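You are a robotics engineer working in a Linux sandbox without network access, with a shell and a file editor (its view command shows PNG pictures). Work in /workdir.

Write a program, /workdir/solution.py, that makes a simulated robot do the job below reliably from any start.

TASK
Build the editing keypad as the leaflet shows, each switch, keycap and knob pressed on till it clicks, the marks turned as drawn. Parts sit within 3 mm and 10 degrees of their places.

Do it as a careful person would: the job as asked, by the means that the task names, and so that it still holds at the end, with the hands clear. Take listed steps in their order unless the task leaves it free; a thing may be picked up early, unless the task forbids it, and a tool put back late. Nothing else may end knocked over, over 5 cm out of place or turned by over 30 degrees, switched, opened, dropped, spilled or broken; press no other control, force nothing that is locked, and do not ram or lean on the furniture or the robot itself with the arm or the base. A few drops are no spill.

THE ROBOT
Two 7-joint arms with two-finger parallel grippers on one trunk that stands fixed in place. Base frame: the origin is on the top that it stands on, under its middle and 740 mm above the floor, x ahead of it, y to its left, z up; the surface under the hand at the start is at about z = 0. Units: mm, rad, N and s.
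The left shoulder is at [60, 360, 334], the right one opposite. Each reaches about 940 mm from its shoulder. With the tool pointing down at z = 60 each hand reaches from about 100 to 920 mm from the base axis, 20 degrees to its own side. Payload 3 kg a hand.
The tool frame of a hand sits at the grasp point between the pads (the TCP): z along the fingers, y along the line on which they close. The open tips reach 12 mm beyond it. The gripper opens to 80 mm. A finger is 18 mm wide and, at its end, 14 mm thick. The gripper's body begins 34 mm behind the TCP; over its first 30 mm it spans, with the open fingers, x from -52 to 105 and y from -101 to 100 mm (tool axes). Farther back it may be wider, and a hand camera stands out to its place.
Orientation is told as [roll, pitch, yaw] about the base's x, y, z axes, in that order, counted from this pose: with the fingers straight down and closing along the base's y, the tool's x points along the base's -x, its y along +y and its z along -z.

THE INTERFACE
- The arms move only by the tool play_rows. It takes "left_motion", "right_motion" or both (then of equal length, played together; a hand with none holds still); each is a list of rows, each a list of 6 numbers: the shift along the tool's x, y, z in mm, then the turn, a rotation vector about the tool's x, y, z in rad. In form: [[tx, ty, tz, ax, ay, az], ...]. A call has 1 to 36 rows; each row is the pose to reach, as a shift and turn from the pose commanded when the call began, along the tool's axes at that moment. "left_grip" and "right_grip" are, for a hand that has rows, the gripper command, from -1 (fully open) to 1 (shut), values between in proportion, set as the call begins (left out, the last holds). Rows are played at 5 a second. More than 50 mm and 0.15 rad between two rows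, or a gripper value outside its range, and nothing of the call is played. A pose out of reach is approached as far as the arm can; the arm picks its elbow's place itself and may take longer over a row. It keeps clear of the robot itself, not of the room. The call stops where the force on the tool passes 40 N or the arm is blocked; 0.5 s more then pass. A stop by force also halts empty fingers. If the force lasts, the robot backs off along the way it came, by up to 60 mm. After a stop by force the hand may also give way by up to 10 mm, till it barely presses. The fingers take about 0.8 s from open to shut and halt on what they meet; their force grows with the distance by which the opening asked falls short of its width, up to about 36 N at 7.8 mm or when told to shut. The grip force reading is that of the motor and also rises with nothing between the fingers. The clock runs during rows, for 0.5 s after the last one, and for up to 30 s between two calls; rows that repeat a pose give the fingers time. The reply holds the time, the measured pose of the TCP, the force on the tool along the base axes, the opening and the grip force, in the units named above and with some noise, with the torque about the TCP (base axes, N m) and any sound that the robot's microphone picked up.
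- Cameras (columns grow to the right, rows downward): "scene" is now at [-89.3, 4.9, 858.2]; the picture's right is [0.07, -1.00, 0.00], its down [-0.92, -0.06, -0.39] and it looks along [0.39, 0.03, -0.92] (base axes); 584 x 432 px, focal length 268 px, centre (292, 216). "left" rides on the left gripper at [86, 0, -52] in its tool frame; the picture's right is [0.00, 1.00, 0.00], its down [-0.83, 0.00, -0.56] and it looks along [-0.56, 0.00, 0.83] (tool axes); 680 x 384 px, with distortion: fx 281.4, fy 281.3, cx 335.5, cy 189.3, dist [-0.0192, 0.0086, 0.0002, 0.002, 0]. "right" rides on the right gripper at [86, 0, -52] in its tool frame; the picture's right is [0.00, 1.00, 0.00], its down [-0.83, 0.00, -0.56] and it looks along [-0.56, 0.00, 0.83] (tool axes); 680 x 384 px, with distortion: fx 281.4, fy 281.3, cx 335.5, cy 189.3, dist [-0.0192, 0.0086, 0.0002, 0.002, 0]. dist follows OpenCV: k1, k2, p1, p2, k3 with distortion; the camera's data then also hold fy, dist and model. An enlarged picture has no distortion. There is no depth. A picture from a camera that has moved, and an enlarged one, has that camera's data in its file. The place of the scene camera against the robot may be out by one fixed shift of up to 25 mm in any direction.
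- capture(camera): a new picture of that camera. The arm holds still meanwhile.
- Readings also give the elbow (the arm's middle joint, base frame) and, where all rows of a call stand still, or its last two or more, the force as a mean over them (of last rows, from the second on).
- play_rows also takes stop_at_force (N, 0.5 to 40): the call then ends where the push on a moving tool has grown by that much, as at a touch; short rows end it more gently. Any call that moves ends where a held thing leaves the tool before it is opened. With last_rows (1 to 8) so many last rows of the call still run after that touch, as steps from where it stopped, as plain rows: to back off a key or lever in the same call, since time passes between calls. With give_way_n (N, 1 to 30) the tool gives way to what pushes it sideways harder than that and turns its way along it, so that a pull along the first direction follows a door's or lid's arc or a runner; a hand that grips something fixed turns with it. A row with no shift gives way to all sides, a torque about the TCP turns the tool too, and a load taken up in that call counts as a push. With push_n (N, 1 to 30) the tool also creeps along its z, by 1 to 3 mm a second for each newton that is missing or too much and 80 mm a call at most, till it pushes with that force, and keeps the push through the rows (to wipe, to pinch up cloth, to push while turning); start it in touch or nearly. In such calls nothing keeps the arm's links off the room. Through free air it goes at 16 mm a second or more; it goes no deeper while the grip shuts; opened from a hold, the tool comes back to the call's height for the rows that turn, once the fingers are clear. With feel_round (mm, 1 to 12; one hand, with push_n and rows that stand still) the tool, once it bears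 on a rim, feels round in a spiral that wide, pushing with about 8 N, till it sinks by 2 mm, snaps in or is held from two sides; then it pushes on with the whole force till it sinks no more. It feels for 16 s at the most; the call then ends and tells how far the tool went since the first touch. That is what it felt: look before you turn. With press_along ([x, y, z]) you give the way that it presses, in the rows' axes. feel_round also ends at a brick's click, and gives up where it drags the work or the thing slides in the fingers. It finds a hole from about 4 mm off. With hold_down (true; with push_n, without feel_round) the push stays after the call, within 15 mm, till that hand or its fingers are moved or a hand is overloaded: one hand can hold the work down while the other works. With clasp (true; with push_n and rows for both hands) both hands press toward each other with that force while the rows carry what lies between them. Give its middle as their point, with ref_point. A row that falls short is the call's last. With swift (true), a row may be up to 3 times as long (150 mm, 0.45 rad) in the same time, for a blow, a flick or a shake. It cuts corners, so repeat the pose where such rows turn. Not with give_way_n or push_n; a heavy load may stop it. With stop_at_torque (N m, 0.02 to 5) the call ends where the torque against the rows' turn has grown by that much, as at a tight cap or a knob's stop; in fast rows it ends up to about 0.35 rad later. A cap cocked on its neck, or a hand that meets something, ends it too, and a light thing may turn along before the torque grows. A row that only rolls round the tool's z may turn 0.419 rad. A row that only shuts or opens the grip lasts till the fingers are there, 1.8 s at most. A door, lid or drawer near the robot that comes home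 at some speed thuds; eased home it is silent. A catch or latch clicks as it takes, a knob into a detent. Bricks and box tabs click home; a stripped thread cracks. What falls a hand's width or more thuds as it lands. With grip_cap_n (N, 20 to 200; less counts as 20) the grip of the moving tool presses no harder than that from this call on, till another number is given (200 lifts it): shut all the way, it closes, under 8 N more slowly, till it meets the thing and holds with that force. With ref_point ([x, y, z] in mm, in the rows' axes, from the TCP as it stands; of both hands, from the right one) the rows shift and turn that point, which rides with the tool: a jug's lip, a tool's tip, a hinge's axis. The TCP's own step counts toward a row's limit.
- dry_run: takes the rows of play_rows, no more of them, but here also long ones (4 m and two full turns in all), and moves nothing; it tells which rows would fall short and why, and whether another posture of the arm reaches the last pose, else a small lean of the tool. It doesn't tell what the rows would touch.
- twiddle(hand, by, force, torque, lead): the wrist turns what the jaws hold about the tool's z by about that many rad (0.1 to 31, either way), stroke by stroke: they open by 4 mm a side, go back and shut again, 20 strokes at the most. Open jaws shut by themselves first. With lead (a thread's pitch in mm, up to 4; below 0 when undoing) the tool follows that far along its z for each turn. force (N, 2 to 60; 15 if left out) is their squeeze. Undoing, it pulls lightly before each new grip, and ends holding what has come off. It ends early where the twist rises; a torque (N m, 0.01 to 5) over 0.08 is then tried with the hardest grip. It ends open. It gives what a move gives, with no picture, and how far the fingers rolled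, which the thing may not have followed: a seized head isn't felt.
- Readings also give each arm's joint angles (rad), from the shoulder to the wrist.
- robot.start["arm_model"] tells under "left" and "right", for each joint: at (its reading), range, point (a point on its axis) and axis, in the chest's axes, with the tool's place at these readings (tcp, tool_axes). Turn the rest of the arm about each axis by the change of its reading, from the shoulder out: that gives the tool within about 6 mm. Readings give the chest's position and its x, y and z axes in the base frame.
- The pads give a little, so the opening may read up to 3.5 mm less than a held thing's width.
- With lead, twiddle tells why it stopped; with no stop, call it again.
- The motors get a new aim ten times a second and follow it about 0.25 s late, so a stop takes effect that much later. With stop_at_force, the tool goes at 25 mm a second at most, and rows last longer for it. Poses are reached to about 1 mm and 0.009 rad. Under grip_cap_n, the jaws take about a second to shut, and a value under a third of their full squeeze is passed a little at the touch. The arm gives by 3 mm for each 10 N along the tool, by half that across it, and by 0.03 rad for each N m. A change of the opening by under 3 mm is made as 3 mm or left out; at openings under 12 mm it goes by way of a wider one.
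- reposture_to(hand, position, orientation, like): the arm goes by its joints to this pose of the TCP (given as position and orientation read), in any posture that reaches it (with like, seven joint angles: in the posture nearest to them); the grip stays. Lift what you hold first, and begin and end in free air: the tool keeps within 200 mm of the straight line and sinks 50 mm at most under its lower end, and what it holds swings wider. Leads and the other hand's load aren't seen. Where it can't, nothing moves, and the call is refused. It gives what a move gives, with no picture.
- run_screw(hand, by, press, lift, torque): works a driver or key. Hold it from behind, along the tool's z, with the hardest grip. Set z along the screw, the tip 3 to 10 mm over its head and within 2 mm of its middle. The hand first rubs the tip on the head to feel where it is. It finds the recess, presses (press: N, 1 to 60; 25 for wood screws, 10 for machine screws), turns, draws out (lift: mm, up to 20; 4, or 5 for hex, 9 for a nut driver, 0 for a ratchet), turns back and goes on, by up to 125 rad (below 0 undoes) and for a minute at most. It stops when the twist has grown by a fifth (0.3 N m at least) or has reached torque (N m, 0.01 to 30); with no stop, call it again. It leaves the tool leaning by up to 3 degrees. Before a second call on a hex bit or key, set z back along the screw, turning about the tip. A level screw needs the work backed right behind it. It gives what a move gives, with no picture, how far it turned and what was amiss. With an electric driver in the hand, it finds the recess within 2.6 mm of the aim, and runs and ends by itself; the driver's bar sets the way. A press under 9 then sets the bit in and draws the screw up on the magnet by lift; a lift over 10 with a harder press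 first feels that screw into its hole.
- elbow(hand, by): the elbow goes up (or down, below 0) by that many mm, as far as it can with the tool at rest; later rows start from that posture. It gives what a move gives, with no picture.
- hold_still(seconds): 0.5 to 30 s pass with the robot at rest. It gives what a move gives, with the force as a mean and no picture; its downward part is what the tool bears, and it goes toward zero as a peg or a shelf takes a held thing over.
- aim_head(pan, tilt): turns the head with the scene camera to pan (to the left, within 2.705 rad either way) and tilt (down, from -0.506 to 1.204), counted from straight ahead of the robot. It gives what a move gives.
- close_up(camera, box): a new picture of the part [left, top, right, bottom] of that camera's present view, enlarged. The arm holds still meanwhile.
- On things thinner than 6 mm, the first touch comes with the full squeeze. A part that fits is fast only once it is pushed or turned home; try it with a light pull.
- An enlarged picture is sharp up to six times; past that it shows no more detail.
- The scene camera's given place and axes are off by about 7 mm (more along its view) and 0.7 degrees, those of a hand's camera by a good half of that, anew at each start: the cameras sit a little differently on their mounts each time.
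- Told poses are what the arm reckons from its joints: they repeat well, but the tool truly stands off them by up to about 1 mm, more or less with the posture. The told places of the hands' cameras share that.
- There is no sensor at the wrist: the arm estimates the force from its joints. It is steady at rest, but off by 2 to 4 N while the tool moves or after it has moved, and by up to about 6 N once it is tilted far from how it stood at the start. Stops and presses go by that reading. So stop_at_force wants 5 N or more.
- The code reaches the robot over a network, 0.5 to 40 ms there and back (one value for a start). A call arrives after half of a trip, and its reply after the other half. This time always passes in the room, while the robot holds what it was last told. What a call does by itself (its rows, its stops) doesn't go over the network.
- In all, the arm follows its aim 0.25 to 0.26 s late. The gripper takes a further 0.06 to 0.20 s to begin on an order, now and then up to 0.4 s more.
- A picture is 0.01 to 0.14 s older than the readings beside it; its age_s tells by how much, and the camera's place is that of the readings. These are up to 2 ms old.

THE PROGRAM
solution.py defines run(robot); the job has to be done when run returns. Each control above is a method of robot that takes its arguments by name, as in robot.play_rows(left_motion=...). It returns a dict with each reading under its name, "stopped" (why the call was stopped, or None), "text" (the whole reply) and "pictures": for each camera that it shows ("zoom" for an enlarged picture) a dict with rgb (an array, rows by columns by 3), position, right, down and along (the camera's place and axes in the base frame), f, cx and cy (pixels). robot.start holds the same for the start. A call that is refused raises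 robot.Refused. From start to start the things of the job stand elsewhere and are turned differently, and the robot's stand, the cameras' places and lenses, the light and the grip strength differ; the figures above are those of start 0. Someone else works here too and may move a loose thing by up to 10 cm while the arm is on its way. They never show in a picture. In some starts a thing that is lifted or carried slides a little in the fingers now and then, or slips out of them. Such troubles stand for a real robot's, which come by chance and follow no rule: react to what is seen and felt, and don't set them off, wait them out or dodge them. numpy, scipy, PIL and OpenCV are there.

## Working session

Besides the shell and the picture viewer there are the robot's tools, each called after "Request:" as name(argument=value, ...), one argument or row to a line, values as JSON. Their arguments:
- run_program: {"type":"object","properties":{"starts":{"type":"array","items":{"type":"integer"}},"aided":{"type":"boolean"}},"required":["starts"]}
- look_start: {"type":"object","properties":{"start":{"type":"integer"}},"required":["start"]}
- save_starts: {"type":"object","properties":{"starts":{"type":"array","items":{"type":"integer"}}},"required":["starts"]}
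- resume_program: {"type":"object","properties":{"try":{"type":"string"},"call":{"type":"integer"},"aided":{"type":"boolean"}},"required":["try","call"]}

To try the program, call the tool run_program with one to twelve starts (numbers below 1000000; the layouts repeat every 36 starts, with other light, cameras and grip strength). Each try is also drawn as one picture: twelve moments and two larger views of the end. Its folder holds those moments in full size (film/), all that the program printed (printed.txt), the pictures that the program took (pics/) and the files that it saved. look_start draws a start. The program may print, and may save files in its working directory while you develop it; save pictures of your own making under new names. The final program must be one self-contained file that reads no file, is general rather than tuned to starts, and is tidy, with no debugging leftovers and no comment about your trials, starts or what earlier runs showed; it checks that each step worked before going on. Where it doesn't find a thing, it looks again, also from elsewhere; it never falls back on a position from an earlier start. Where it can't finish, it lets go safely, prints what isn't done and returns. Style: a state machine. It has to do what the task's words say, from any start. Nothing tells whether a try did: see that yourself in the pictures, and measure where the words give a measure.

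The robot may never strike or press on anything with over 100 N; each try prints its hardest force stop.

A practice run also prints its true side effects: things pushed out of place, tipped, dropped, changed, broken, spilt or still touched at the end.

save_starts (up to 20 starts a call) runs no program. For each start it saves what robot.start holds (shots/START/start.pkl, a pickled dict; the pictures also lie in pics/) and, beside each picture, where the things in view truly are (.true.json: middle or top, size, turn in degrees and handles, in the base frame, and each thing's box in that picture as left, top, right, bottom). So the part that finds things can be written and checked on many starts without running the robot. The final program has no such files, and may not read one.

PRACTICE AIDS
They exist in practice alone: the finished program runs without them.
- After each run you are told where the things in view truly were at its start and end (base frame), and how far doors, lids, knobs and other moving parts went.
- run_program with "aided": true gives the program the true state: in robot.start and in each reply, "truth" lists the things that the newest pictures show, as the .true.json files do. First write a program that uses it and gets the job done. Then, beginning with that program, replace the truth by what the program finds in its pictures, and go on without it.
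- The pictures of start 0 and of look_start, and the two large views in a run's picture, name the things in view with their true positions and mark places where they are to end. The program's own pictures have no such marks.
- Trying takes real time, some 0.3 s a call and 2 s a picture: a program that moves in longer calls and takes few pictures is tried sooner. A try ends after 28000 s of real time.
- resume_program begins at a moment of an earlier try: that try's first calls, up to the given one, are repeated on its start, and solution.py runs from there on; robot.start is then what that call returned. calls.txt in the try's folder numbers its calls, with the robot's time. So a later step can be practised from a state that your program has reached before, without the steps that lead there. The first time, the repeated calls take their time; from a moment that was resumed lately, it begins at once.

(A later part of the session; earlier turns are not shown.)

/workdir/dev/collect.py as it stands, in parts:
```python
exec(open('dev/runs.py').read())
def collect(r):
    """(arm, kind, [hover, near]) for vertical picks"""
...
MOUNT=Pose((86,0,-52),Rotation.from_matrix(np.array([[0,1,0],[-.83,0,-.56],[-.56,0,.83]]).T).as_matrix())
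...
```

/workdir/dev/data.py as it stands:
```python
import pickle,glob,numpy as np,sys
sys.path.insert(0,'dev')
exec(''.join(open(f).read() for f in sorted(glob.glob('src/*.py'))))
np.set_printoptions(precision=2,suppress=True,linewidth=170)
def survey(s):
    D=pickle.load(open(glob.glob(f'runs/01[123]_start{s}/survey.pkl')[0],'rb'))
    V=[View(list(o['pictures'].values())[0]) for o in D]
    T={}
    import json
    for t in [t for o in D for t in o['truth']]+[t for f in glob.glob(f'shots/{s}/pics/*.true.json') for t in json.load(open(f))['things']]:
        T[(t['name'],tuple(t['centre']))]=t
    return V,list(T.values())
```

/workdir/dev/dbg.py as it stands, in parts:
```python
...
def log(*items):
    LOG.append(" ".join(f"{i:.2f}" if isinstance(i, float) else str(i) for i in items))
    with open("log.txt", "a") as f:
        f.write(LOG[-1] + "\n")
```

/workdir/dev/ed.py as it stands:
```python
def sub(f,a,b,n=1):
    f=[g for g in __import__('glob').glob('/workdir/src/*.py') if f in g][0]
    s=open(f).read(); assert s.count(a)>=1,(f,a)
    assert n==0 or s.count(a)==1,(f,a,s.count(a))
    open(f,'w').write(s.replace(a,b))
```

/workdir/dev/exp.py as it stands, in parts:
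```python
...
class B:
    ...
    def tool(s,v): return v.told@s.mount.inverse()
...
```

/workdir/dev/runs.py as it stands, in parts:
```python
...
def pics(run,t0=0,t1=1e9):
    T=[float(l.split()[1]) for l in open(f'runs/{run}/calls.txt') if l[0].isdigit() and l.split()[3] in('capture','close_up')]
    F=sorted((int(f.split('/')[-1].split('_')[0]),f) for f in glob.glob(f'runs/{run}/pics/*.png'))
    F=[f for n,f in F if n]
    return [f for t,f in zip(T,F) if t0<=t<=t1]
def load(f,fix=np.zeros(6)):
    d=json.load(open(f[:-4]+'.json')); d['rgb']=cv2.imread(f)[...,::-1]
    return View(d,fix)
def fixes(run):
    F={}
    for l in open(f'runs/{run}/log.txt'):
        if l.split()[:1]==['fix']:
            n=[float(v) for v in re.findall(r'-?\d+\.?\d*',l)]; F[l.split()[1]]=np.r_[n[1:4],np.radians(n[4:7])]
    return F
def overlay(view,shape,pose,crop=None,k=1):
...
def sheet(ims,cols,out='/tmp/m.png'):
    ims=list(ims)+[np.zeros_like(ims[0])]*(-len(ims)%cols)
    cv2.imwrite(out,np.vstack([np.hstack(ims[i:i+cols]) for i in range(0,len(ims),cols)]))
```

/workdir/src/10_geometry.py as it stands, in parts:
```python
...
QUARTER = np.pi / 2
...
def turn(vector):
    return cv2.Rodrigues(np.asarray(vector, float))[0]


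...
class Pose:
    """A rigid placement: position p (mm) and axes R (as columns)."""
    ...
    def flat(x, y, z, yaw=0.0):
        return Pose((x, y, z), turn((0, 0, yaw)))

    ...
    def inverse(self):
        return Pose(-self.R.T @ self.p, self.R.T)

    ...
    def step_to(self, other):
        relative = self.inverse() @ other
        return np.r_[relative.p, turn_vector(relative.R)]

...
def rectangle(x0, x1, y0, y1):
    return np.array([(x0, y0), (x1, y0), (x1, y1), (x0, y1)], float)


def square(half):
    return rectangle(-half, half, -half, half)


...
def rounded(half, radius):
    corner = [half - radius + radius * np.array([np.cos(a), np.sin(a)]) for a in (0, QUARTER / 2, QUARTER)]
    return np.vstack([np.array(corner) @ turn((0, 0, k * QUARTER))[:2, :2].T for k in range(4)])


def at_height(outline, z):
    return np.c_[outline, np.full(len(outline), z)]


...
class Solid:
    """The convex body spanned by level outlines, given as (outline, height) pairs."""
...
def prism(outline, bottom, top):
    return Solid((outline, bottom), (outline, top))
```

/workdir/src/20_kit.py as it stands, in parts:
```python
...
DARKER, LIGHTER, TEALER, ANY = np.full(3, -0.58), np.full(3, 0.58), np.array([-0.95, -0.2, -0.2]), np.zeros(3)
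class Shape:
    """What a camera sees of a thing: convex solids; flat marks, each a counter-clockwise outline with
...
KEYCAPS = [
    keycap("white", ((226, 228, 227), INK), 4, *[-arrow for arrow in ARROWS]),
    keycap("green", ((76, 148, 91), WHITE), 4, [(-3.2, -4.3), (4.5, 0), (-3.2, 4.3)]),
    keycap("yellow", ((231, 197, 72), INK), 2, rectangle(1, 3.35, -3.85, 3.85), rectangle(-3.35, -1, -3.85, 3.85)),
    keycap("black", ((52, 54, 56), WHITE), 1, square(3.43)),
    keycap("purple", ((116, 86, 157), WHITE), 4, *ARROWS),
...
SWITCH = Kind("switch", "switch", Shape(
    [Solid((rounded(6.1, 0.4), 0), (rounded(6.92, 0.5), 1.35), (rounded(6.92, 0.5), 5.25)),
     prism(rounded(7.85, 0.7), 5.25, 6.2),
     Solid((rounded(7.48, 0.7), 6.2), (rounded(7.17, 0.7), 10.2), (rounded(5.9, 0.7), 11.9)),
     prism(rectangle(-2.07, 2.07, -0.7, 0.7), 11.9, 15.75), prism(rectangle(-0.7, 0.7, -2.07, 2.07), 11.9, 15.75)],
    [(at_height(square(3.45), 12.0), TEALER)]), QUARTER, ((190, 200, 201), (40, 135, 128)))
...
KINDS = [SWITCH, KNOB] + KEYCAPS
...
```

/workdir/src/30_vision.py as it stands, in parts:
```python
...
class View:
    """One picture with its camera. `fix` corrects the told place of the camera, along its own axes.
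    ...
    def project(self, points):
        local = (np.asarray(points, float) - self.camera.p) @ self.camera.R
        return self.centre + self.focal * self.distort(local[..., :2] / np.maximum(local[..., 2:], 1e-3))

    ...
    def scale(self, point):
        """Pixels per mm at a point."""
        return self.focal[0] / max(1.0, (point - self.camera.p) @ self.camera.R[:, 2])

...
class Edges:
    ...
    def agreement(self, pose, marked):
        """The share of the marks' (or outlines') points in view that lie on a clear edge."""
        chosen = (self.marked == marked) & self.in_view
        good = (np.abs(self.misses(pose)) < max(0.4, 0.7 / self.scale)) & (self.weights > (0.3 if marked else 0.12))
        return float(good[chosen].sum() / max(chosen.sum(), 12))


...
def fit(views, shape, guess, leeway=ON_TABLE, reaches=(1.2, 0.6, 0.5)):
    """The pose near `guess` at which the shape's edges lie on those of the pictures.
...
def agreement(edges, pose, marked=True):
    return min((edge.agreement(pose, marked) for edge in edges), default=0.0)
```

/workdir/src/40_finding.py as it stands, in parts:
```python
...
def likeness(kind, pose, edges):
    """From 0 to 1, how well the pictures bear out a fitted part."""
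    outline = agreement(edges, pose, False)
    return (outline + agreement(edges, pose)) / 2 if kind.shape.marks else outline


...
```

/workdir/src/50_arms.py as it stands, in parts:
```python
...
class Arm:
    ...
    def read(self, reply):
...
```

```bash
cd /workdir && cat > /tmp/g.py <<'E'
import re,numpy as np,collections
D=collections.defaultdict(list)
for s in (3,4,6,8,9,10,11,14,15,16):
    L=open(f'runs/020_start{s}/log.txt').read().split('\n'); seq=''; out=[]
    for i,l in enumerate(L):
        if l.startswith('  RES'):
            k=l.split()[1]; n=[float(x) for x in re.findall(r'-?\d+\.?\d*',' '.join(l.split()[3:]))]
            c={'switch7.3':'s','switch3.5':'d','keycap1.0':'k'}[k]
            if 'drop' in l: seq+=c.upper(); continue
            D[k].append(n[1:])
            odd=abs(n[10])>.9 or abs(n[2]-n[1])>.4 or max(abs(n[6]),abs(n[7]))>3 or abs(n[3]+.5)>2.5
            seq+='*' if odd else '.'
            if odd: out.append(f"{c}[w{n[1]}>{n[2]} d{n[3]:.1f},{n[5]:.1f} r{n[6]:.0f},{n[7]:.0f} L{n[9]:.1f} t{n[10]:.1f}]")
    print(s,seq,' '.join(out))
for k,v in D.items(): print(k,np.round(np.median(v,0),2),'\n   ',np.round(np.std(v,0),2))
E
python /tmp/g.py; grep -h FELL runs/020_start*/log.txt | cut -c10-100; grep -h "40 N\|passed" runs/020_start*/log.txt | cut -c1-60,120-220 | head -8; grep -B3 "40 N\|passed" runs/020_start10/log.txt | grep -v "^   \." | cut -c1-100 | head -24
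```

```text
3 **.*.*..**.**.**.**.**.**.**.**.**.. s[w13.2>13.2 d-2.9,1.1 r-0,-11 L0.8 t0.2] d[w14.4>14.4 d-4.0,0.9 r11,1 L0.8 t0.4] d[w14.4>14.4 d-3.1,1.2 r0,-11 L0.8 t-0.1] s[w13.2>13.2 d-3.1,0.9 r-1,-12 L0.8 t0.1] s[w13.2>13.2 d-3.1,1.2 r-0,-12 L0.8 t0.5] d[w14.4>14.4 d-4.1,1.0 r11,1 L0.9 t0.1] s[w13.2>13.2 d-4.0,1.2 r11,-1 L0.8 t0.6] d[w14.4>14.4 d-4.6,1.0 r11,0 L0.8 t-0.0] s[w13.2>13.2 d-2.7,-0.1 r8,-0 L0.7 t-0.0] d[w14.4>14.4 d-4.8,1.2 r11,1 L0.8 t0.1] s[w13.2>13.2 d-3.0,1.0 r-0,-12 L0.9 t0.1] d[w14.4>14.4 d-3.9,1.2 r0,-11 L0.8 t0.1] s[w13.2>13.2 d-4.2,1.0 r11,-0 L0.8 t0.2] d[w14.4>14.4 d-4.2,1.3 r11,0 L0.8 t0.5] s[w13.2>13.2 d-3.4,0.4 r13,-1 L0.9 t0.5] d[w14.4>14.4 d-3.9,1.2 r11,1 L0.9 t0.7] s[w13.2>13.2 d-2.5,-0.6 r14,-1 L0.9 t-0.3] d[w14.4>14.4 d-3.7,0.9 r0,-11 L0.8 t0.1] s[w13.2>13.2 d-3.1,1.3 r0,-12 L0.8 t0.7] d[w14.4>14.4 d-2.3,0.6 r1,-3 L0.8 t-0.3] s[w13.2>13.2 d-3.2,0.8 r-0,-12 L0.8 t-0.1] d[w14.4>14.4 d-3.9,1.3 r1,-11 L0.8 t0.2]
4 **..D..*..*..*.**.SD.*..**.S*...K**. s[w13.2>13.2 d-2.0,1.4 r13,-1 L0.8 t-0.1] d[w14.3>14.3 d-2.5,1.0 r-0,-13 L0.7 t-0.4] d[w14.3>14.3 d-3.4,1.6 r-0,-12 L0.8 t0.0] d[w14.3>14.3 d-2.2,1.6 r12,0 L0.7 t-0.0] d[w14.4>14.3 d-2.3,1.3 r12,-0 L0.7 t-0.5] s[w13.2>13.2 d-3.8,1.1 r-1,-13 L0.7 t-0.4] d[w14.3>14.3 d-2.9,1.4 r12,0 L0.8 t-0.0] s[w13.2>13.2 d-2.0,0.7 r13,-0 L0.8 t-0.8] s[w13.2>13.2 d-3.2,1.3 r13,0 L0.8 t0.3] d[w14.3>14.3 d-2.5,1.7 r12,-0 L0.7 t0.1] d[w14.3>14.3 d-2.0,1.2 r10,-0 L0.7 t-0.3] s[w13.2>13.2 d-2.9,0.9 r-1,-13 L0.8 t-0.3] d[w14.3>14.3 d-2.5,1.6 r12,0 L0.7 t-0.2]
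6 **.**.**S..**.**..*.**.**.**.*..**.* s[w13.3>13.3 d-0.8,1.5 r1,-0 L1.0 t1.4] d[w14.6>14.6 d-2.0,0.6 r9,-0 L0.8 t0.4] s[w13.3>13.3 d-2.9,0.9 r-0,-13 L0.8 t0.2] d[w14.6>14.6 d-4.2,1.2 r12,0 L0.9 t-0.2] s[w13.3>13.3 d-2.6,0.8 r-1,-13 L0.8 t0.2] d[w14.6>14.6 d-3.3,2.0 r-1,12 L0.8 t0.8] s[w13.3>13.3 d-2.9,0.5 r13,-0 L0.8 t-0.2] d[w14.6>14.6 d-4.3,1.2 r12,0 L0.8 t0.2] s[w13.3>13.3 d-4.2,1.1 r13,-0 L0.8 t0.0] d[w14.6>14.6 d-3.9,1.0 r0,-13 L0.8 t0.2] d[w14.6>14.6 d-2.4,0.6 r-14,-1 L0.9 t-0.1] s[w13.3>13.3 d-3.8,1.1 r13,0 L0.9 t0.4] d[w14.6>14.6 d-4.5,1.1 r0,-12 L0.8 t-0.1] s[w13.3>13.3 d-2.8,-0.2 r0,-14 L0.9 t-0.0] d[w14.6>14.6 d-4.5,0.9 r12,1 L0.9 t-0.1] s[w13.3>13.3 d-3.5,0.6 r-1,-13 L0.9 t-0.0] d[w14.6>14.6 d-3.5,0.9 r0,-13 L0.8 t0.0] s[w13.3>13.3 d-2.8,0.9 r13,0 L0.9 t0.2] s[w13.3>13.3 d-2.7,0.6 r14,1 L0.9 t0.5] d[w14.6>14.6 d-3.1,0.6 r1,-10 L0.8 t-0.1] s[w13.3>13.3 d-3.9,0.7 r13,0 L0.9 t0.2]
8 **.**.**..*.**.S*..*K*.**.S..*..*D s[w13.4>13.4 d-2.2,1.2 r0,12 L0.8 t-0.1] d[w14.6>14.6 d-2.9,1.4 r-11,0 L0.8 t0.1] s[w13.4>13.4 d-2.2,1.2 r-13,0 L0.8 t0.1] d[w14.6>14.6 d-3.2,1.7 r-11,1 L0.8 t0.0] s[w13.4>13.4 d-2.6,1.3 r-12,1 L0.8 t-0.0] d[w14.6>14.6 d-3.3,1.6 r-0,-11 L0.8 t-0.2] d[w14.6>14.6 d-2.8,1.6 r0,11 L0.8 t0.0] s[w13.4>13.4 d-2.1,1.2 r1,12 L0.8 t-0.3] d[w14.6>14.6 d-2.1,1.4 r0,12 L0.8 t0.1] d[w14.7>14.6 d-3.1,0.2 r-14,-2 L0.8 t-0.4] d[w14.6>14.6 d-1.9,1.5 r1,11 L0.8 t0.1] d[w14.6>14.6 d-1.0,0.8 r0,9 L0.7 t0.0] s[w13.4>13.4 d-2.7,1.3 r1,12 L0.8 t0.0] d[w14.6>14.6 d-2.8,1.1 r1,12 L0.8 t-0.5] s[w13.3>13.3 d0.1,0.5 r-4,1 L1.0 t0.8] s[w13.4>13.4 d-2.1,1.4 r1,12 L0.8 t0.1]
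9 *..**.S..S*.**.*..*D.**.S..S*.**.**. s[w13.4>13.4 d-2.4,1.1 r13,2 L0.8 t0.4] s[w13.4>13.4 d-3.4,0.8 r-0,-13 L0.8 t-0.1] d[w14.6>14.6 d-2.5,1.3 r-0,-12 L0.8 t-0.1] d[w14.6>14.6 d-3.4,0.8 r-1,-12 L0.8 t-0.4] s[w13.3>13.3 d-1.9,1.9 r-0,-2 L1.0 t1.3] d[w14.6>14.6 d-2.4,1.4 r12,-0 L0.8 t-0.1] s[w13.3>13.3 d-2.6,0.6 r2,-13 L0.8 t-0.1] s[w13.3>13.3 d-3.0,0.7 r1,-13 L0.9 t-0.3] s[w13.3>13.3 d0.6,0.5 r5,-0 L0.8 t1.3] d[w14.6>14.6 d-1.9,0.4 r-0,13 L0.9 t-0.2] d[w14.6>14.6 d-2.7,1.6 r12,-0 L0.8 t-0.0] s[w13.4>13.4 d-3.1,0.4 r13,0 L0.8 t-0.4] d[w14.6>14.6 d-2.4,0.8 r-0,-11 L0.8 t-0.4] s[w13.4>13.4 d-2.5,0.5 r2,-13 L0.8 t0.2] d[w14.6>14.6 d-2.9,1.4 r-0,-12 L0.8 t0.1]
10 **.S.....*..**.*..*D.**..****.*..** s[w13.3>13.3 d-2.8,1.9 r12,1 L0.7 t0.5] d[w14.6>14.6 d-2.3,1.1 r-0,-9 L0.7 t-0.2] s[w13.3>13.3 d-3.8,1.6 r-1,-12 L0.8 t0.2] s[w13.3>13.3 d-3.1,1.6 r-0,-12 L0.7 t0.1] d[w14.6>14.6 d-2.9,1.6 r11,0 L0.7 t-0.1] s[w13.3>13.3 d-2.5,1.4 r12,1 L0.8 t0.2] s[w13.3>13.3 d-2.7,0.5 r1,-14 L0.8 t0.1] s[w13.3>13.3 d-2.7,1.4 r12,0 L0.7 t-0.2] d[w14.6>14.6 d-3.5,1.2 r-12,-0 L0.7 t-0.2] d[w14.6>14.6 d-3.2,1.7 r11,0 L0.7 t-0.3] k[w17.2>17.2 d0.1,1.5 r1,0 L1.0 t1.5] s[w13.3>13.3 d-2.9,1.4 r12,0 L0.7 t-0.3] d[w14.6>14.6 d-1.2,1.1 r-0,9 L0.7 t-0.1] s[w13.3>13.3 d-2.3,1.6 r12,0 L0.7 t0.0] s[w13.3>13.3 d-3.1,1.5 r1,-12 L0.7 t0.0] d[w14.6>14.6 d-2.9,1.7 r11,0 L0.7 t-0.2]
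11 **.S..**.**.**.S*.**.S..**..**S*.** s[w13.3>13.3 d-2.6,0.8 r1,13 L0.8 t0.5] d[w14.6>14.6 d-4.2,0.8 r12,1 L0.8 t-0.3] s[w13.3>13.3 d-2.5,0.5 r-13,1 L0.8 t-0.4] d[w14.6>14.6 d-2.6,0.8 r-12,-1 L0.8 t-0.8] s[w13.3>13.3 d-2.4,0.7 r0,13 L0.8 t0.2] d[w14.6>14.6 d-3.0,0.9 r-12,-1 L0.8 t-0.4] s[w13.3>13.3 d-2.5,0.4 r-13,0 L0.8 t-0.7] d[w14.6>14.6 d-3.3,1.0 r-12,-0 L0.8 t-0.4] d[w14.6>14.6 d-2.5,1.0 r-12,-0 L0.8 t-0.3] s[w13.3>13.3 d-2.6,0.6 r-1,13 L0.8 t-0.1] d[w14.6>14.6 d-3.1,0.6 r-0,12 L0.8 t-0.7] s[w13.3>13.3 d-2.8,0.1 r-0,13 L0.8 t-0.7] d[w14.6>14.6 d-3.8,0.8 r-1,12 L0.8 t-0.6] d[w14.6>14.6 d-1.5,1.8 r-1,1 L1.0 t1.0] k[w17.2>17.2 d0.2,1.3 r2,0 L1.0 t1.7] d[w14.6>14.6 d-3.0,1.1 r-13,-1 L0.8 t-0.1] s[w13.3>13.3 d-2.6,0.5 r-0,13 L0.8 t-0.3] d[w14.6>14.6 d-3.3,1.0 r-1,13 L0.8 t-0.1]
14 **.S*.*..**.*..**.**....DKS*K**..*. s[w13.3>13.3 d-2.5,1.0 r12,1 L0.7 t-0.3] d[w14.6>14.6 d-3.6,1.8 r12,-0 L0.8 t-0.2] d[w14.6>14.6 d-3.7,1.1 r12,-1 L0.8 t8.2] s[w13.3>13.3 d-2.7,0.9 r-1,11 L0.8 t0.0] s[w13.3>13.3 d-2.6,1.0 r13,0 L0.8 t-0.2] d[w14.6>14.6 d-3.3,1.7 r11,0 L0.8 t-0.1] s[w13.3>13.3 d-1.4,-0.5 r14,0 L0.8 t-0.3] s[w13.3>13.3 d-2.5,1.0 r-1,-13 L0.8 t-0.0] d[w14.6>14.6 d-3.3,1.4 r0,12 L0.8 t-0.6] s[w13.3>13.3 d-2.8,1.0 r-0,12 L0.8 t0.2] d[w14.6>14.6 d-4.5,1.4 r-2,-12 L0.8 t0.3] d[w14.6>14.6 d-3.3,1.3 r0,-12 L0.8 t-0.8] s[w13.3>13.3 d-1.8,1.1 r13,0 L0.7 t-0.2] d[w14.6>14.6 d-2.6,1.5 r12,-0 L0.7 t-0.4] d[w14.4>14.4 d-0.8,0.3 r7,-1 L1.0 t0.2]
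15 *.*****.**.**.**.**.**.**.**.**.** d[w14.4>14.4 d-2.9,0.6 r12,0 L0.8 t-0.3] s[w13.2>13.2 d-3.7,0.5 r13,-1 L0.7 t-0.0] d[w14.4>14.4 d-4.2,1.0 r0,-12 L0.7 t0.4] k[w17.2>17.2 d-0.3,-0.4 r-0,-0 L1.0 t11.3] s[w13.2>13.2 d-4.5,0.5 r14,-0 L0.8 t0.4] d[w14.4>14.4 d-4.0,1.2 r12,1 L0.7 t0.0] s[w13.2>13.2 d-3.7,0.4 r13,-1 L0.8 t-0.2] d[w14.4>14.4 d-3.1,1.9 r-0,13 L0.8 t0.9] s[w13.2>13.2 d-2.4,0.8 r1,14 L0.7 t0.5] d[w14.4>14.4 d-3.8,0.5 r11,-0 L0.7 t-0.2] s[w13.2>13.2 d-1.1,1.2 r-0,-1 L1.0 t1.3] d[w14.4>14.4 d-3.1,1.2 r13,0 L0.8 t0.8] s[w13.2>13.2 d-2.6,0.4 r-1,-13 L0.8 t-0.1] d[w14.4>14.4 d-3.4,0.8 r0,-12 L0.8 t0.0] s[w13.2>13.2 d-3.2,0.7 r13,-0 L0.7 t0.1] d[w14.4>14.4 d-3.9,1.1 r12,0 L0.7 t0.3] s[w13.2>13.2 d-3.4,1.4 r12,0 L0.8 t0.9] d[w14.4>14.4 d-4.7,1.0 r12,-1 L0.6 t-0.0] s[w13.2>13.2 d-3.0,0.9 r13,-0 L0.7 t0.6] d[w14.4>14.4 d-4.1,1.1 r12,0 L0.7 t-0.0] s[w13.2>13.2 d-3.4,0.6 r13,-1 L0.7 t0.3] d[w14.4>14.4 d-2.9,-0.2 r14,0 L0.8 t0.2] s[w13.2>13.2 d-3.1,0.3 r13,-1 L0.8 t-0.1] d[w14.4>14.4 d-3.2,0.4 r0,-14 L0.8 t0.0]
16 **.**.*..**.**..*.**.*..**.**.**.**.*. s[w13.3>13.3 d-3.9,0.6 r0,-13 L0.8 t-0.1] d[w14.4>14.4 d-3.9,1.6 r11,-0 L0.7 t0.2] s[w13.3>13.3 d-2.1,0.9 r-1,-9 L0.7 t0.3] d[w14.4>14.4 d-3.6,1.8 r-0,11 L0.7 t0.2] s[w13.3>13.3 d-3.5,1.4 r1,-12 L0.8 t0.1] s[w13.3>13.3 d-3.3,1.0 r-1,-12 L0.8 t-0.4] d[w14.4>14.4 d-4.4,1.3 r1,-11 L0.8 t-0.1] s[w13.3>13.3 d-3.9,1.3 r13,-1 L0.7 t0.0] d[w14.4>14.4 d-3.5,1.9 r11,0 L0.7 t0.0] d[w14.4>14.4 d-4.4,1.2 r11,-2 L0.6 t-0.4] s[w13.3>13.3 d-4.0,1.5 r-0,-12 L0.7 t-0.0] d[w14.4>14.4 d-1.4,0.9 r-1,-8 L0.7 t0.1] s[w13.3>13.3 d-2.8,0.9 r13,0 L0.8 t0.2] s[w13.3>13.3 d-3.3,1.3 r12,-0 L0.7 t0.2] d[w14.4>14.4 d-4.0,1.3 r0,-12 L0.8 t-0.1] s[w13.3>13.3 d-3.9,1.1 r12,-1 L0.7 t-0.3] d[w14.4>14.4 d-2.1,0.3 r8,-0 L0.7 t-0.5] s[w13.3>13.3 d-3.4,0.1 r-0,-15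 L0.8 t0.0] d[w14.4>14.4 d-3.9,1.6 r0,-11 L0.7 t0.1] s[w13.3>13.3 d-3.9,1.2 r13,-1 L0.8 t0.5] d[w14.4>14.4 d-3.8,1.4 r11,-0 L0.7 t-0.3] s[w13.3>13.3 d-4.1,1.3 r-1,-12 L0.8 t0.6]
switch7.3 [13.3  13.3  -2.71 -0.33  0.92  0.93 -0.59  0.03  0.8   0.1 ] 
    [0.06 0.06 1.09 0.8  0.47 6.94 7.65 0.44 0.09 0.41]
switch3.5 [14.6  14.6  -2.9  -0.28  1.13  0.4  -0.21 -0.15  0.81  0.  ] 
    [0.11 0.11 1.25 0.68 0.47 7.11 6.68 0.51 0.1  0.83]
keycap1.0 [17.2  17.2   0.32 -0.36 -0.32  0.02  0.04 -0.05  1.   -0.1 ] 
    [0.12 0.12 0.68 0.86 0.35 0.4  0.31 0.45 0.   1.12]
switch [ 15.5 124.6 -59.9] [345. 322.   8.] 0 -23.00
switch [  7.4  -8.9 -58.8] [397. 191.   8.] 0 26.00
switch [  1.5   0.3 -59.4] [270. 202.   8.] 0 83.00
switch [ -45.4 -125.8  -60.1] [350.  61.   8.] 0 113.00
switch [ 14.5 -89.  -59.6] [412. 108.   8.] 0 -113.00
switch [ -0.1   0.4 -59.5] [ 399. -149.    8.] 0 153.00
switch [ 18.3  64.8 -59.7] [380. 198.   8.] 0 34.00
switch [  4.6  24.  -59.3] [303.  -7.   8.] 0 140.00
switch [ -0.7   2.7 -60. ] [ 349. -158.    8.] 0 96.00
white keycap [ -3.2  30.5 -63.2] [ 308. -179.    5.] 180 96.00
switch [  3.   -2.2 -58.6] [303. -13.   8.] 0 -38.00
switch [  5.4   6.9 -61. ] [317. -62.   7.] 100 141.00
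switch [ 13.2  82.2 -61.1] [327.  65.   7.] 100 21.00
switch [-14.1   9.6 -59.9] [ 401. -182.    8.] 77 78.00
switch [ 12.6 -99.9 -59.6] [ 313. -134.    8.] 77 -79.00
switch [ -5.1 -45.6 -59.5] [385.  -5.   8.] 77 -97.00
yellow keycap [ -4.  -79.6 -60.8] [269. -29.   8.] 106 156.00
switch [-15.9 -75.7 -61.3] [ 370. -105.    7.] 100 66.00
switch [-35.8  58.6 -58.6] [349. -94.   8.] 0 -12.00
switch [  8.3  63.4 -59.8] [ 407. -128.    8.] 77 -5.00
switch [ -0.6   0.6 -60. ] [264. 262.   8.] 0 10.00
switch [-54.3  56.2 -36. ] [275.  84.  32.] 0 -168.00
switch [-56.5 -10.3 -60.9] [334. -82.   7.] 100 -112.00
switch [ 41.2 -39.9 -59.4] [ 322. -162.    8.] 0 100.00
   . right 91.40 stopped in row 5 (right hand): the force onfter the stop); the commanded pose is now the measured one None [161.2 121.   12.7] [ 1.1 -0.9  0.9] 
   . right 294.70 stopped in row 5 (right hand): the force oafter the stop); the commanded pose is now the measured one None [ 280.3 -121.9   12.6] [ 0.8 -1.1  1
   . right 455.10 stopped in row 5 (right hand): the force oafter the stop); the commanded pose is now the measured one None [ 380.3 -228.7   12.3] [ 1.5 -1.4  0
   . right 472.60 stopped in row 4 (right hand): the force oafter the stop); the commanded pose is now the measured one None [ 380.1 -109.3   12.6] [ 0.6 -0.7 -0
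   . right 578.70 stopped in row 5 (right hand): the force oafter the stop); the commanded pose is now the measured one None [ 389.6 -220.7   12.5] [ 0.1 -1.7  0
   . right 621.10 stopped in row 6 (right hand): the force oafter the stop); the commanded pose is now the measured one None [ 349.7 -188.5   12.4] [ 1.8 -0.1  0
   . left 289.90 stopped in row 5 (left hand): the force on ter the stop); the commanded pose is now the measured one None [268.1 201.6  12.5] [-3.4  0.   3.1] 2
   . left 431.10 stopped in row 5 (left hand): the force on ter the stop); the commanded pose is now the measured one None [310.2 -21.1  12.2] [-0.6  3.1  3. ] 2
    seen [-0.73  0.81 -0.  ] 1.14 0.92
    two views [ 0.16 -0.37 -0.  ] 0.96
    creep [-0.28 -0.28  0.2 ] [-0.   -0.11 -0.39]
--
    seen [ 0.06 -0.33 -0.  ] -0.71 0.99
    two views [-0.05 -0.07 -0.  ] 0.99
    creep [ 0.94 -0.96  0.1 ] [-0.11  0.   -0.04]
--
    seen [-0.08 -0.27 -0.  ] -0.58 0.98
    two views [ 0.15 -0.32 -0.  ] 1.00
    creep [-0.61  0.52 -0.7 ] [-0.11 -0.11 -0.15]
--
    seen [-0.15  0.07  0.  ] -0.23 0.97
    two views [-0.2  -0.28 -0.  ] 0.98
    creep [ 0.15 -0.25 -0.5 ] [0.11 0.   0.17]
--
    seen [ 0.11 -0.41 -0.  ] 0.16 0.96
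    two views [ 0.02 -0.06 -0.  ] 0.96
    creep [ 0.06 -0.48  0.2 ] [-0.   -0.11 -0.22]
--
    seen [ 0.44 -0.04 -0.  ] -0.18 0.98
    two views [ 0.06 -0.   -0.  ] 0.97
    creep [-1.2   1.07 -0.3 ] [ 0.11 -0.11  0.25]
```

```bash
cd /workdir && cat > dev/inhand.py <<'E'
exec(open('dev/collect.py').read())
def inhand(r):
    """(view, key, held guess) for run 020"""
    L=open(f'runs/{r}/log.txt').read().split('\n'); out=[]
    T=np.array([float(l.split()[1]) for l in open(f'runs/{r}/calls.txt') if l[0].isdigit() and l.split()[3] in('capture','close_up')]); P=pics(r)
    F=fixes(r); arm=list(F)[-1]
    for l in L:
        if l.startswith('    gripped'): n=[float(x) for x in re.findall(r'-?\d+\.?\d*',l)]; held=np.array(n[1:4]); w=n[4]
        if l.startswith('  RES') and ' ok ' in l:
            t=float(l.split()[3]); k=int(np.nonzero(T<t-.5)[0][-1]); out.append((P[k],l.split()[1],held,w,F[arm],float(l.split()[-1])))
    return out
def hview(f,w,fix):
    v=load(f,fix); v.tool=v.told@MOUNT.inverse()
    fingers=[v.tool@Pose.flat(0,0,0,yaw)@Pose((0,w/2,0)) for yaw in (0,np.pi)]
    v.screens=[(PALM,v.tool)]+[(s,f) for s in FINGER for f in fingers]
    return v
if __name__=='__main__':
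  ims=[]
  for r in ('020_start3','020_start15','020_start4'):
    for f,key,held,w,fix,t in [x for x in inhand(r) if x[1]=='switch3.5'][:2]:
        v=hview(f,w,fix)
        g=Pose.flat(*v.tool(held*(1,0,1)),v.tool.yaw)
        p,e=fit([v],SWITCH.shape,g,np.array([1.5,1.5,.02,.02,.02,.05]),(2,1,.6,.5))
        print(g.step_to(p),agreement(e,p),agreement(e,p,False))
        im=overlay(v,SWITCH.shape,p,13,2); ims.append(im)
  sheet(ims,3)
E
python dev/inhand.py
```

```text
[ 0.53  0.01 -0.    0.   -0.   -0.  ] 1.0 0.8106060606060606
[-0.8  -0.06 -0.   -0.   -0.    0.  ] 1.0 0.8257575757575758
[-0.13 -0.34 -0.   -0.   -0.01  0.01] 1.0 0.8161764705882353
[ 0.48 -0.36 -0.   -0.01  0.    0.  ] 1.0 0.8226950354609929
[ 0.   -0.27 -0.   -0.01 -0.01 -0.  ] 1.0 0.9774436090225563
[-0.11 -0.25 -0.    0.   -0.   -0.  ] 1.0 0.8076923076923077
```

View /tmp/m.png

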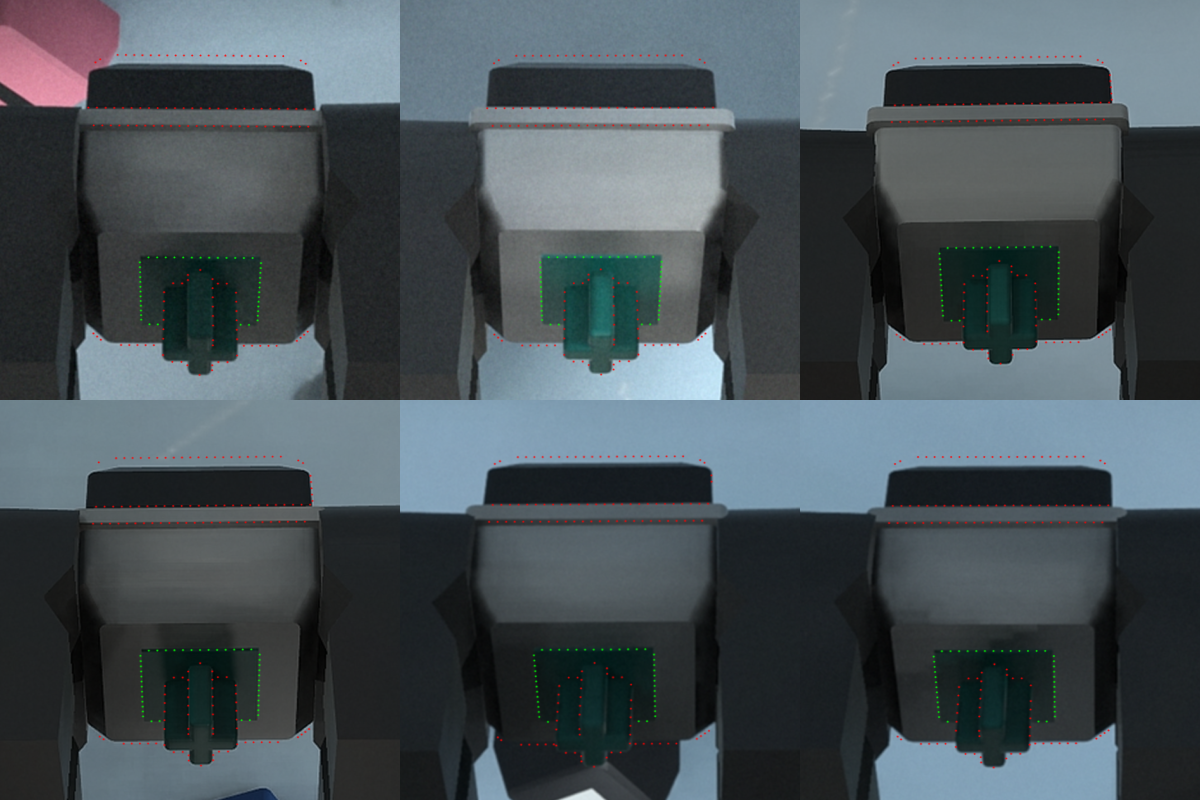

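```bash
cd /workdir && cat > dev/fallen.py <<'E'
exec(open('dev/runs.py').read())
def samples(pattern='runs/02*_start*/fallen.pkl'):
    out=[]
    for f in sorted(glob.glob(pattern)):
        for s in pickle.load(open(f,'rb')):
            s['run']=f.split('/')[1]; s['views']=[]
            for pic,p,R in s['shots']:
                v=View(pic,s['fix']); v.tool=Pose(p,R)
                fingers=[v.tool@Pose.flat(0,0,0,yaw)@Pose((0,40,0)) for yaw in (0,np.pi)]
                v.screens=[(PALM,v.tool)]+[(q,f) for q in FINGER for f in fingers]
                s['views'].append(v)
            s['K']=[k for k in KINDS if k.name==s['kind']][0]; s['c']=np.array(s['truth']['centre'],float)
            out.append(s)
    return out
def crop(v,c,half=16,size=260):
    u=v.project(c); h=int(half*v.scale(c))
    return cv2.resize(cv2.getRectSubPix(v.image[...,::-1].astype(np.uint8),(2*h,2*h),tuple(map(float,u))),(size,size),interpolation=cv2.INTER_CUBIC)
if __name__=='__main__':
    ims=[]
    for s in samples():
        if s['truth']['tilt']>5:
            V=(s['views'][1:]+s['views'][:1]*3)[:3]
            for v in V:
                im=crop(v,s['c']); cv2.putText(im,f"{s['truth']['tilt']}",(4,16),0,.5,(0,0,255),1); ims.append(im)
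    sheet(ims,6)
E
python dev/fallen.py
```

```text
(no output)
```

View /tmp/m.png

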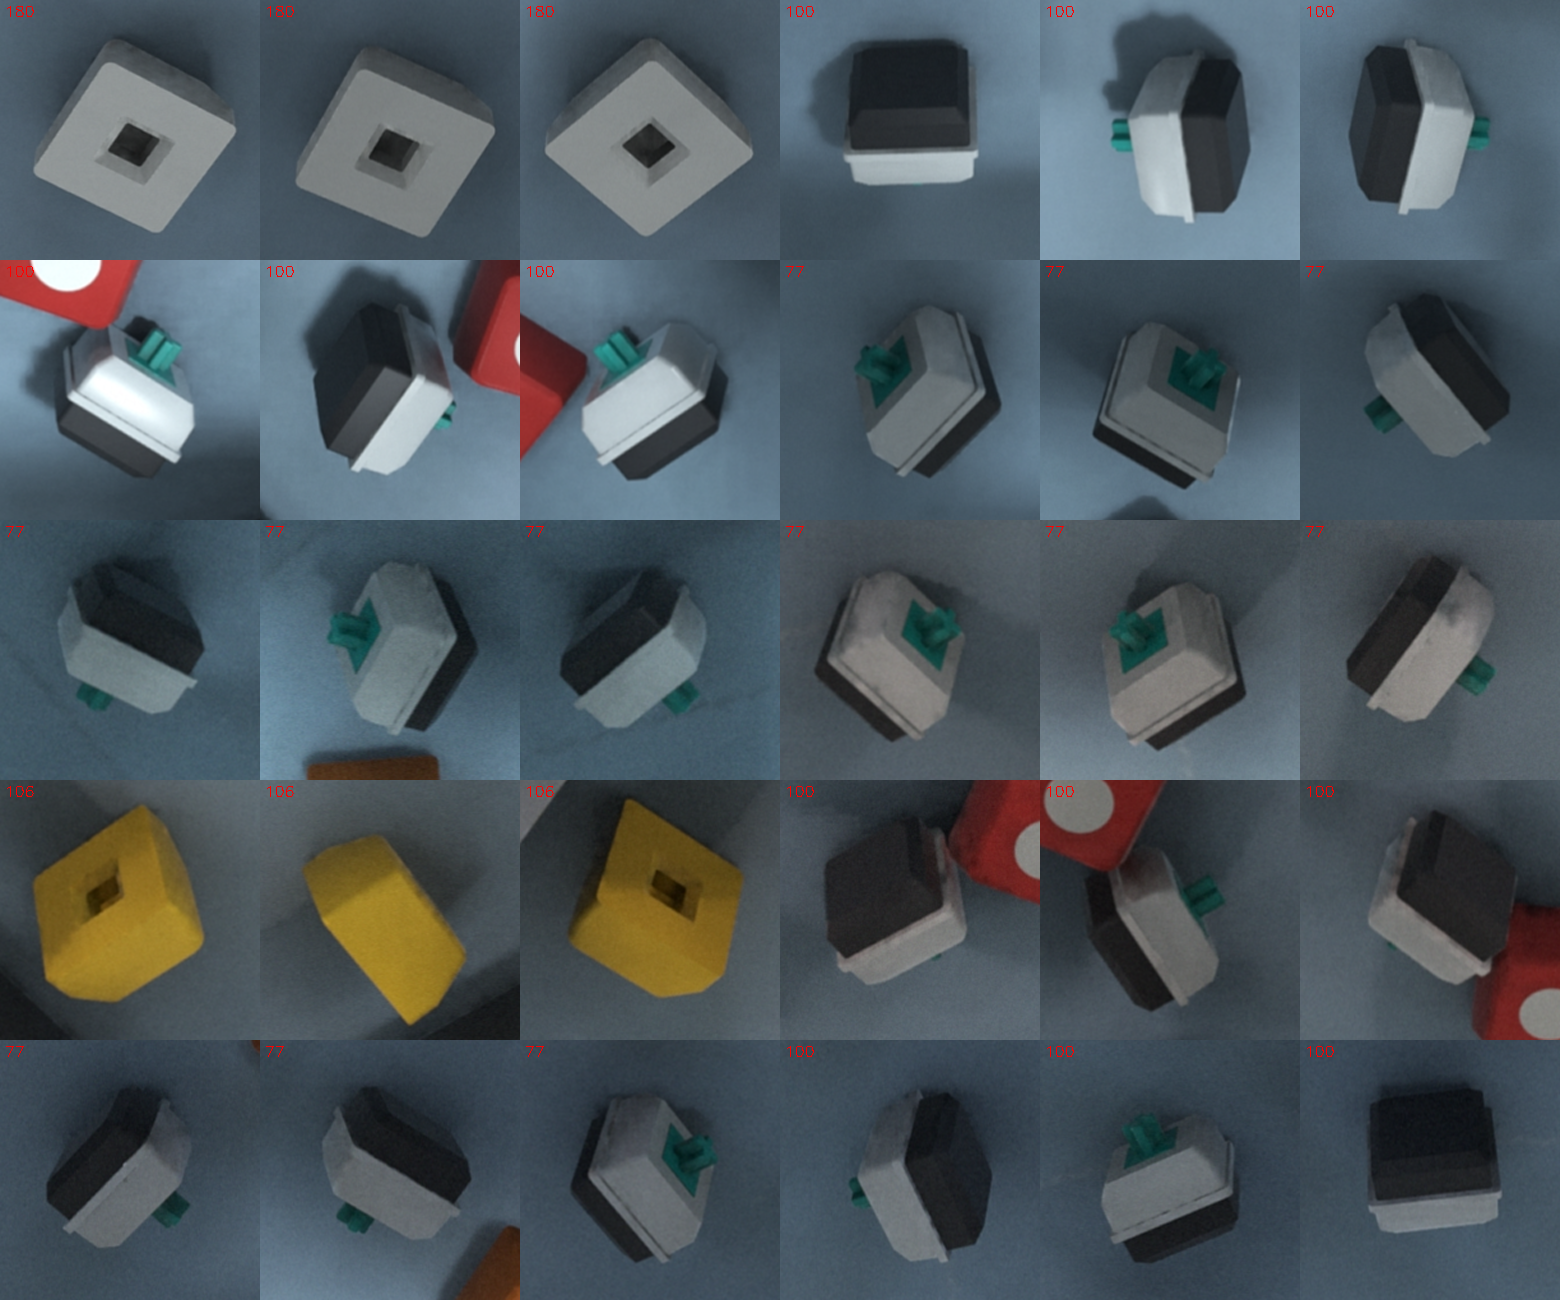

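```bash
cd /workdir && cat > dev/refit.py <<'E'
__name__='x'
exec(open('dev/fallen.py').read()); exec(open('dev/inhand.py').read())
def sw(q):
    return Shape([Solid((rounded(q[0],.4),0),(rounded(q[1],.5),q[2]),(rounded(q[1],.5),q[3])),prism(rounded(q[4],.7),q[3],q[5]),
      Solid((rounded(q[6],.7),q[5]),(rounded(q[7],.7),q[8]),(rounded(q[9],.7),q[10])),
      prism(rectangle(-q[11],q[11],-q[12],q[12]),q[10],q[13]),prism(rectangle(-q[12],q[12],-q[11],q[11]),q[10],q[13])],[(at_height(square(q[14]),q[10]+.05),TEALER)])
q=np.array([5.7,6.92,1.35,5.25,7.85,6.2,7.48,7.17,10.2,5.9,11.9,2.07,.7,15.75,3.45])
sets=[]
for s in samples():
    if s['kind']!='switch' or len(s['views'])<3: continue
    V=s['views'][1:]; t=np.radians(s['truth']['tilt']); best=(0,)
    for yaw in np.radians(s['truth']['yaw'])+np.arange(4 if t else 1)*QUARTER:
        R=turn((0,0,yaw))@turn((0,t,0)); z=-(np.vstack([x.points for x in sw(q).solids])@R.T)[:,2].min()+(24 if s['c'][2]>20 else 0)
        g=Pose(np.r_[(s['c']-R@(0,0,7.8))[:2],z],R); lee=np.array([2,2,2,.05,.05,.05]) if t else np.array([2,2,.2,1e-3,1e-3,.1])
        p,e=fit(V,sw(q),g,lee,(2,1,.6)); a=agreement(e,p,False)
        if a>best[0]: best=(a,p,lee)
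    if best[0]>.6: sets.append([V,best[1],best[2]])
n=len(sets)
for r in ('020_start3','020_start15','020_start4','020_start16','020_start8','020_start11'):
    for f,key,held,w,fix,t in [x for x in inhand(r) if x[1][0]=='s' and abs(x[5])<.5][:3]:
        v=hview(f,w,fix); sets.append([[v],Pose.flat(*v.tool(held*(1,0,1)),v.tool.yaw),np.array([1.5,1.5,.05,.003,.003,.05])])
print(n,len(sets))
def outl(shape,v,p):
    return [cv2.convexHull(v.project(p(s.points)).astype(np.float32)) for s in shape.solids]+[v.project(p(shape.marks[0][0])).astype(np.float32)[:,None]]
for it in range(3):
    S=sw(q); data=[]
    for st in sets:
        p,E=fit(st[0],S,st[1],st[2],(1.5,.8,.6))
        for e in E:
            O=outl(S,e.view,p); px=e.view.project(p(e.points)); ok=np.nonzero(e.weights>.2)[0][::2]
            own=[int(np.argmin([abs(cv2.pointPolygonTest(o,tuple(map(float,px[i])),True)) for o in O])) for i in ok]
            data.append((e.view,p,e.found[ok],own,e.scale))
    def res(x):
        S=sw(x); out=[]
        for v,p,F,own,sc in data:
            O=outl(S,v,p); out+=[cv2.pointPolygonTest(O[o],tuple(map(float,f)),True)/sc for f,o in zip(F,own)]
        return np.r_[out,(x-q)*.5]
    r=least_squares(res,q,loss='cauchy',f_scale=.15,diff_step=.01,max_nfev=6); q=r.x; print(q,np.median(abs(r.fun)))
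E
time python dev/refit.py
```

```text
21 39
[ 5.38  6.91  1.62  5.23  7.84  6.29  7.85  7.03 10.31  5.66 11.91  2.03  0.66 15.69  3.44] 0.07145735058589273
[ 5.38  6.89  1.7   5.22  7.84  6.26  7.92  7.04 10.28  5.67 11.91  2.03  0.66 15.69  3.44] 0.07595652750018957
[ 5.41  6.89  1.81  5.22  7.84  6.24  7.93  7.04 10.29  5.67 11.9   2.03  0.66 15.69  3.44] 0.07991248681667566
real	0m15.349s
user	0m16.457s
sys	0m0.268s
```

```bash
cd /workdir && python - <<'E'
import sys; sys.path.insert(0,'dev')
from ed import sub
sub('20_','''    [Solid((rounded(6.1, 0.4), 0), (rounded(6.92, 0.5), 1.35), (rounded(6.92, 0.5), 5.25)),
     prism(rounded(7.85, 0.7), 5.25, 6.2),
     Solid((rounded(7.48, 0.7), 6.2), (rounded(7.17, 0.7), 10.2), (rounded(5.9, 0.7), 11.9)),
     prism(rectangle(-2.07, 2.07, -0.7, 0.7), 11.9, 15.75), prism(rectangle(-0.7, 0.7, -2.07, 2.07), 11.9, 15.75)],
    [(at_height(square(3.45), 12.0), TEALER)])''','''    [Solid((rounded(5.4, 0.4), 0), (rounded(6.9, 0.5), 1.75), (rounded(6.9, 0.5), 5.22)),
     Solid((rounded(7.85, 0.7), 5.22), (rounded(7.85, 0.7), 6.25), (rounded(7.04, 0.7), 10.3), (rounded(5.67, 0.7), 11.9)),
     prism(rectangle(-2.03, 2.03, -0.66, 0.66), 11.9, 15.7), prism(rectangle(-0.66, 0.66, -2.03, 2.03), 11.9, 15.7)],
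    [(at_height(square(3.44), 11.95), TEALER)])''')
E
cat > dev/eval_held.py <<'E'
__name__='x'
exec(open('dev/inhand.py').read())
import collections
lee=np.array(eval(sys.argv[1]))
for r in sys.argv[2:]:
    D=collections.defaultdict(list)
    for f,key,held,w,fix,t in inhand(r):
        if abs(t)>3 or key=='switch7.3': continue
        v=hview(f,w,fix); g=Pose.flat(*v.tool(held*(1,0,1)),v.tool.yaw)
        best=None
        for K,k in ([(SWITCH,0)] if key[0]=='s' else [(K,k) for K in KEYCAPS for k in range(round(K.period/QUARTER))]):
            G=g@Pose.flat(0,0,0,k*QUARTER)
            p,e=fit([v],K.shape,G,lee,(2,1,.6,.5) if key[0]=='s' else (1.5,.6)); a=likeness(K,p,e)
            if best is None or a>best[0]: best=(a,p,G)
        a,p,G=best; d=(v.tool.inverse()@p).p-held
        D[key[0]].append([d[0],d[1]+held[1],d[2]-t,np.degrees(p.tilt),a])
    print(r,*[f"{k}: med{np.median(x,0)} sd{np.std(x,0)[:3]} minL{np.min(x,0)[4]:.2f}" for k,x in D.items()])
E
python dev/eval_held.py "[1.5,1.5,1,.015,.015,.05]" 020_start{3,4,6,8,9,10,11,14,15,16}
```

```text
020_start3 s: med[-0.31  0.02 -0.07  0.33  1.  ] sd[0.38 0.03 0.21] minL1.00 k: med[-0.11  0.02  0.09  0.18  1.  ] sd[0.41 0.03 0.24] minL0.99
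020_start4 s: med[ 0.31 -0.22  0.28  0.28  1.  ] sd[0.41 0.02 0.17] minL0.99 k: med[-0.15 -0.25  0.39  0.31  0.99] sd[0.52 0.02 0.21] minL0.96
020_start6 s: med[-0.41  0.04  0.01  0.29  1.  ] sd[0.49 0.02 0.2 ] minL0.97 k: med[-0.62  0.06  0.1   0.2   1.  ] sd[0.39 0.03 0.09] minL0.99
020_start8 s: med[ 0.44 -0.17  0.2   0.3   1.  ] sd[0.52 0.03 0.24] minL0.99 k: med[ 0.49 -0.25  0.33  0.21  1.  ] sd[0.4  0.04 0.17] minL0.96
020_start9 s: med[-0.09  0.14  0.43  0.45  1.  ] sd[0.49 0.04 0.18] minL0.99 k: med[0.   0.13 0.39 0.21 1.  ] sd[0.29 0.03 0.17] minL0.99
020_start10 s: med[-0.1   0.03  0.54  0.29  1.  ] sd[0.52 0.02 0.19] minL0.99 k: med[-0.29  0.02  0.56  0.29  1.  ] sd[0.42 0.05 0.15] minL1.00
020_start11 s: med[ 0.83 -0.4   0.35  0.31  1.  ] sd[0.44 0.02 0.23] minL1.00 k: med[ 1.01 -0.43  0.42  0.35  1.  ] sd[0.47 0.24 0.61] minL0.36
020_start14 s: med[0.39 0.05 0.5  0.35 1.  ] sd[0.55 0.04 0.25] minL0.95 k: med[0.44 0.1  0.51 0.22 1.  ] sd[0.3  0.03 0.14] minL0.99
020_start15 s: med[-0.54 -0.32  0.1   0.28  1.  ] sd[0.38 0.02 0.21] minL0.90 k: med[-0.62 -0.33  0.2   0.26  1.  ] sd[0.32 0.03 0.23] minL0.99
020_start16 s: med[-0.22 -0.02  0.31  0.27  1.  ] sd[0.46 0.03 0.2 ] minL0.95 k: med[-0.34 -0.05  0.34  0.21  1.  ] sd[0.49 0.03 0.16] minL0.98
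```

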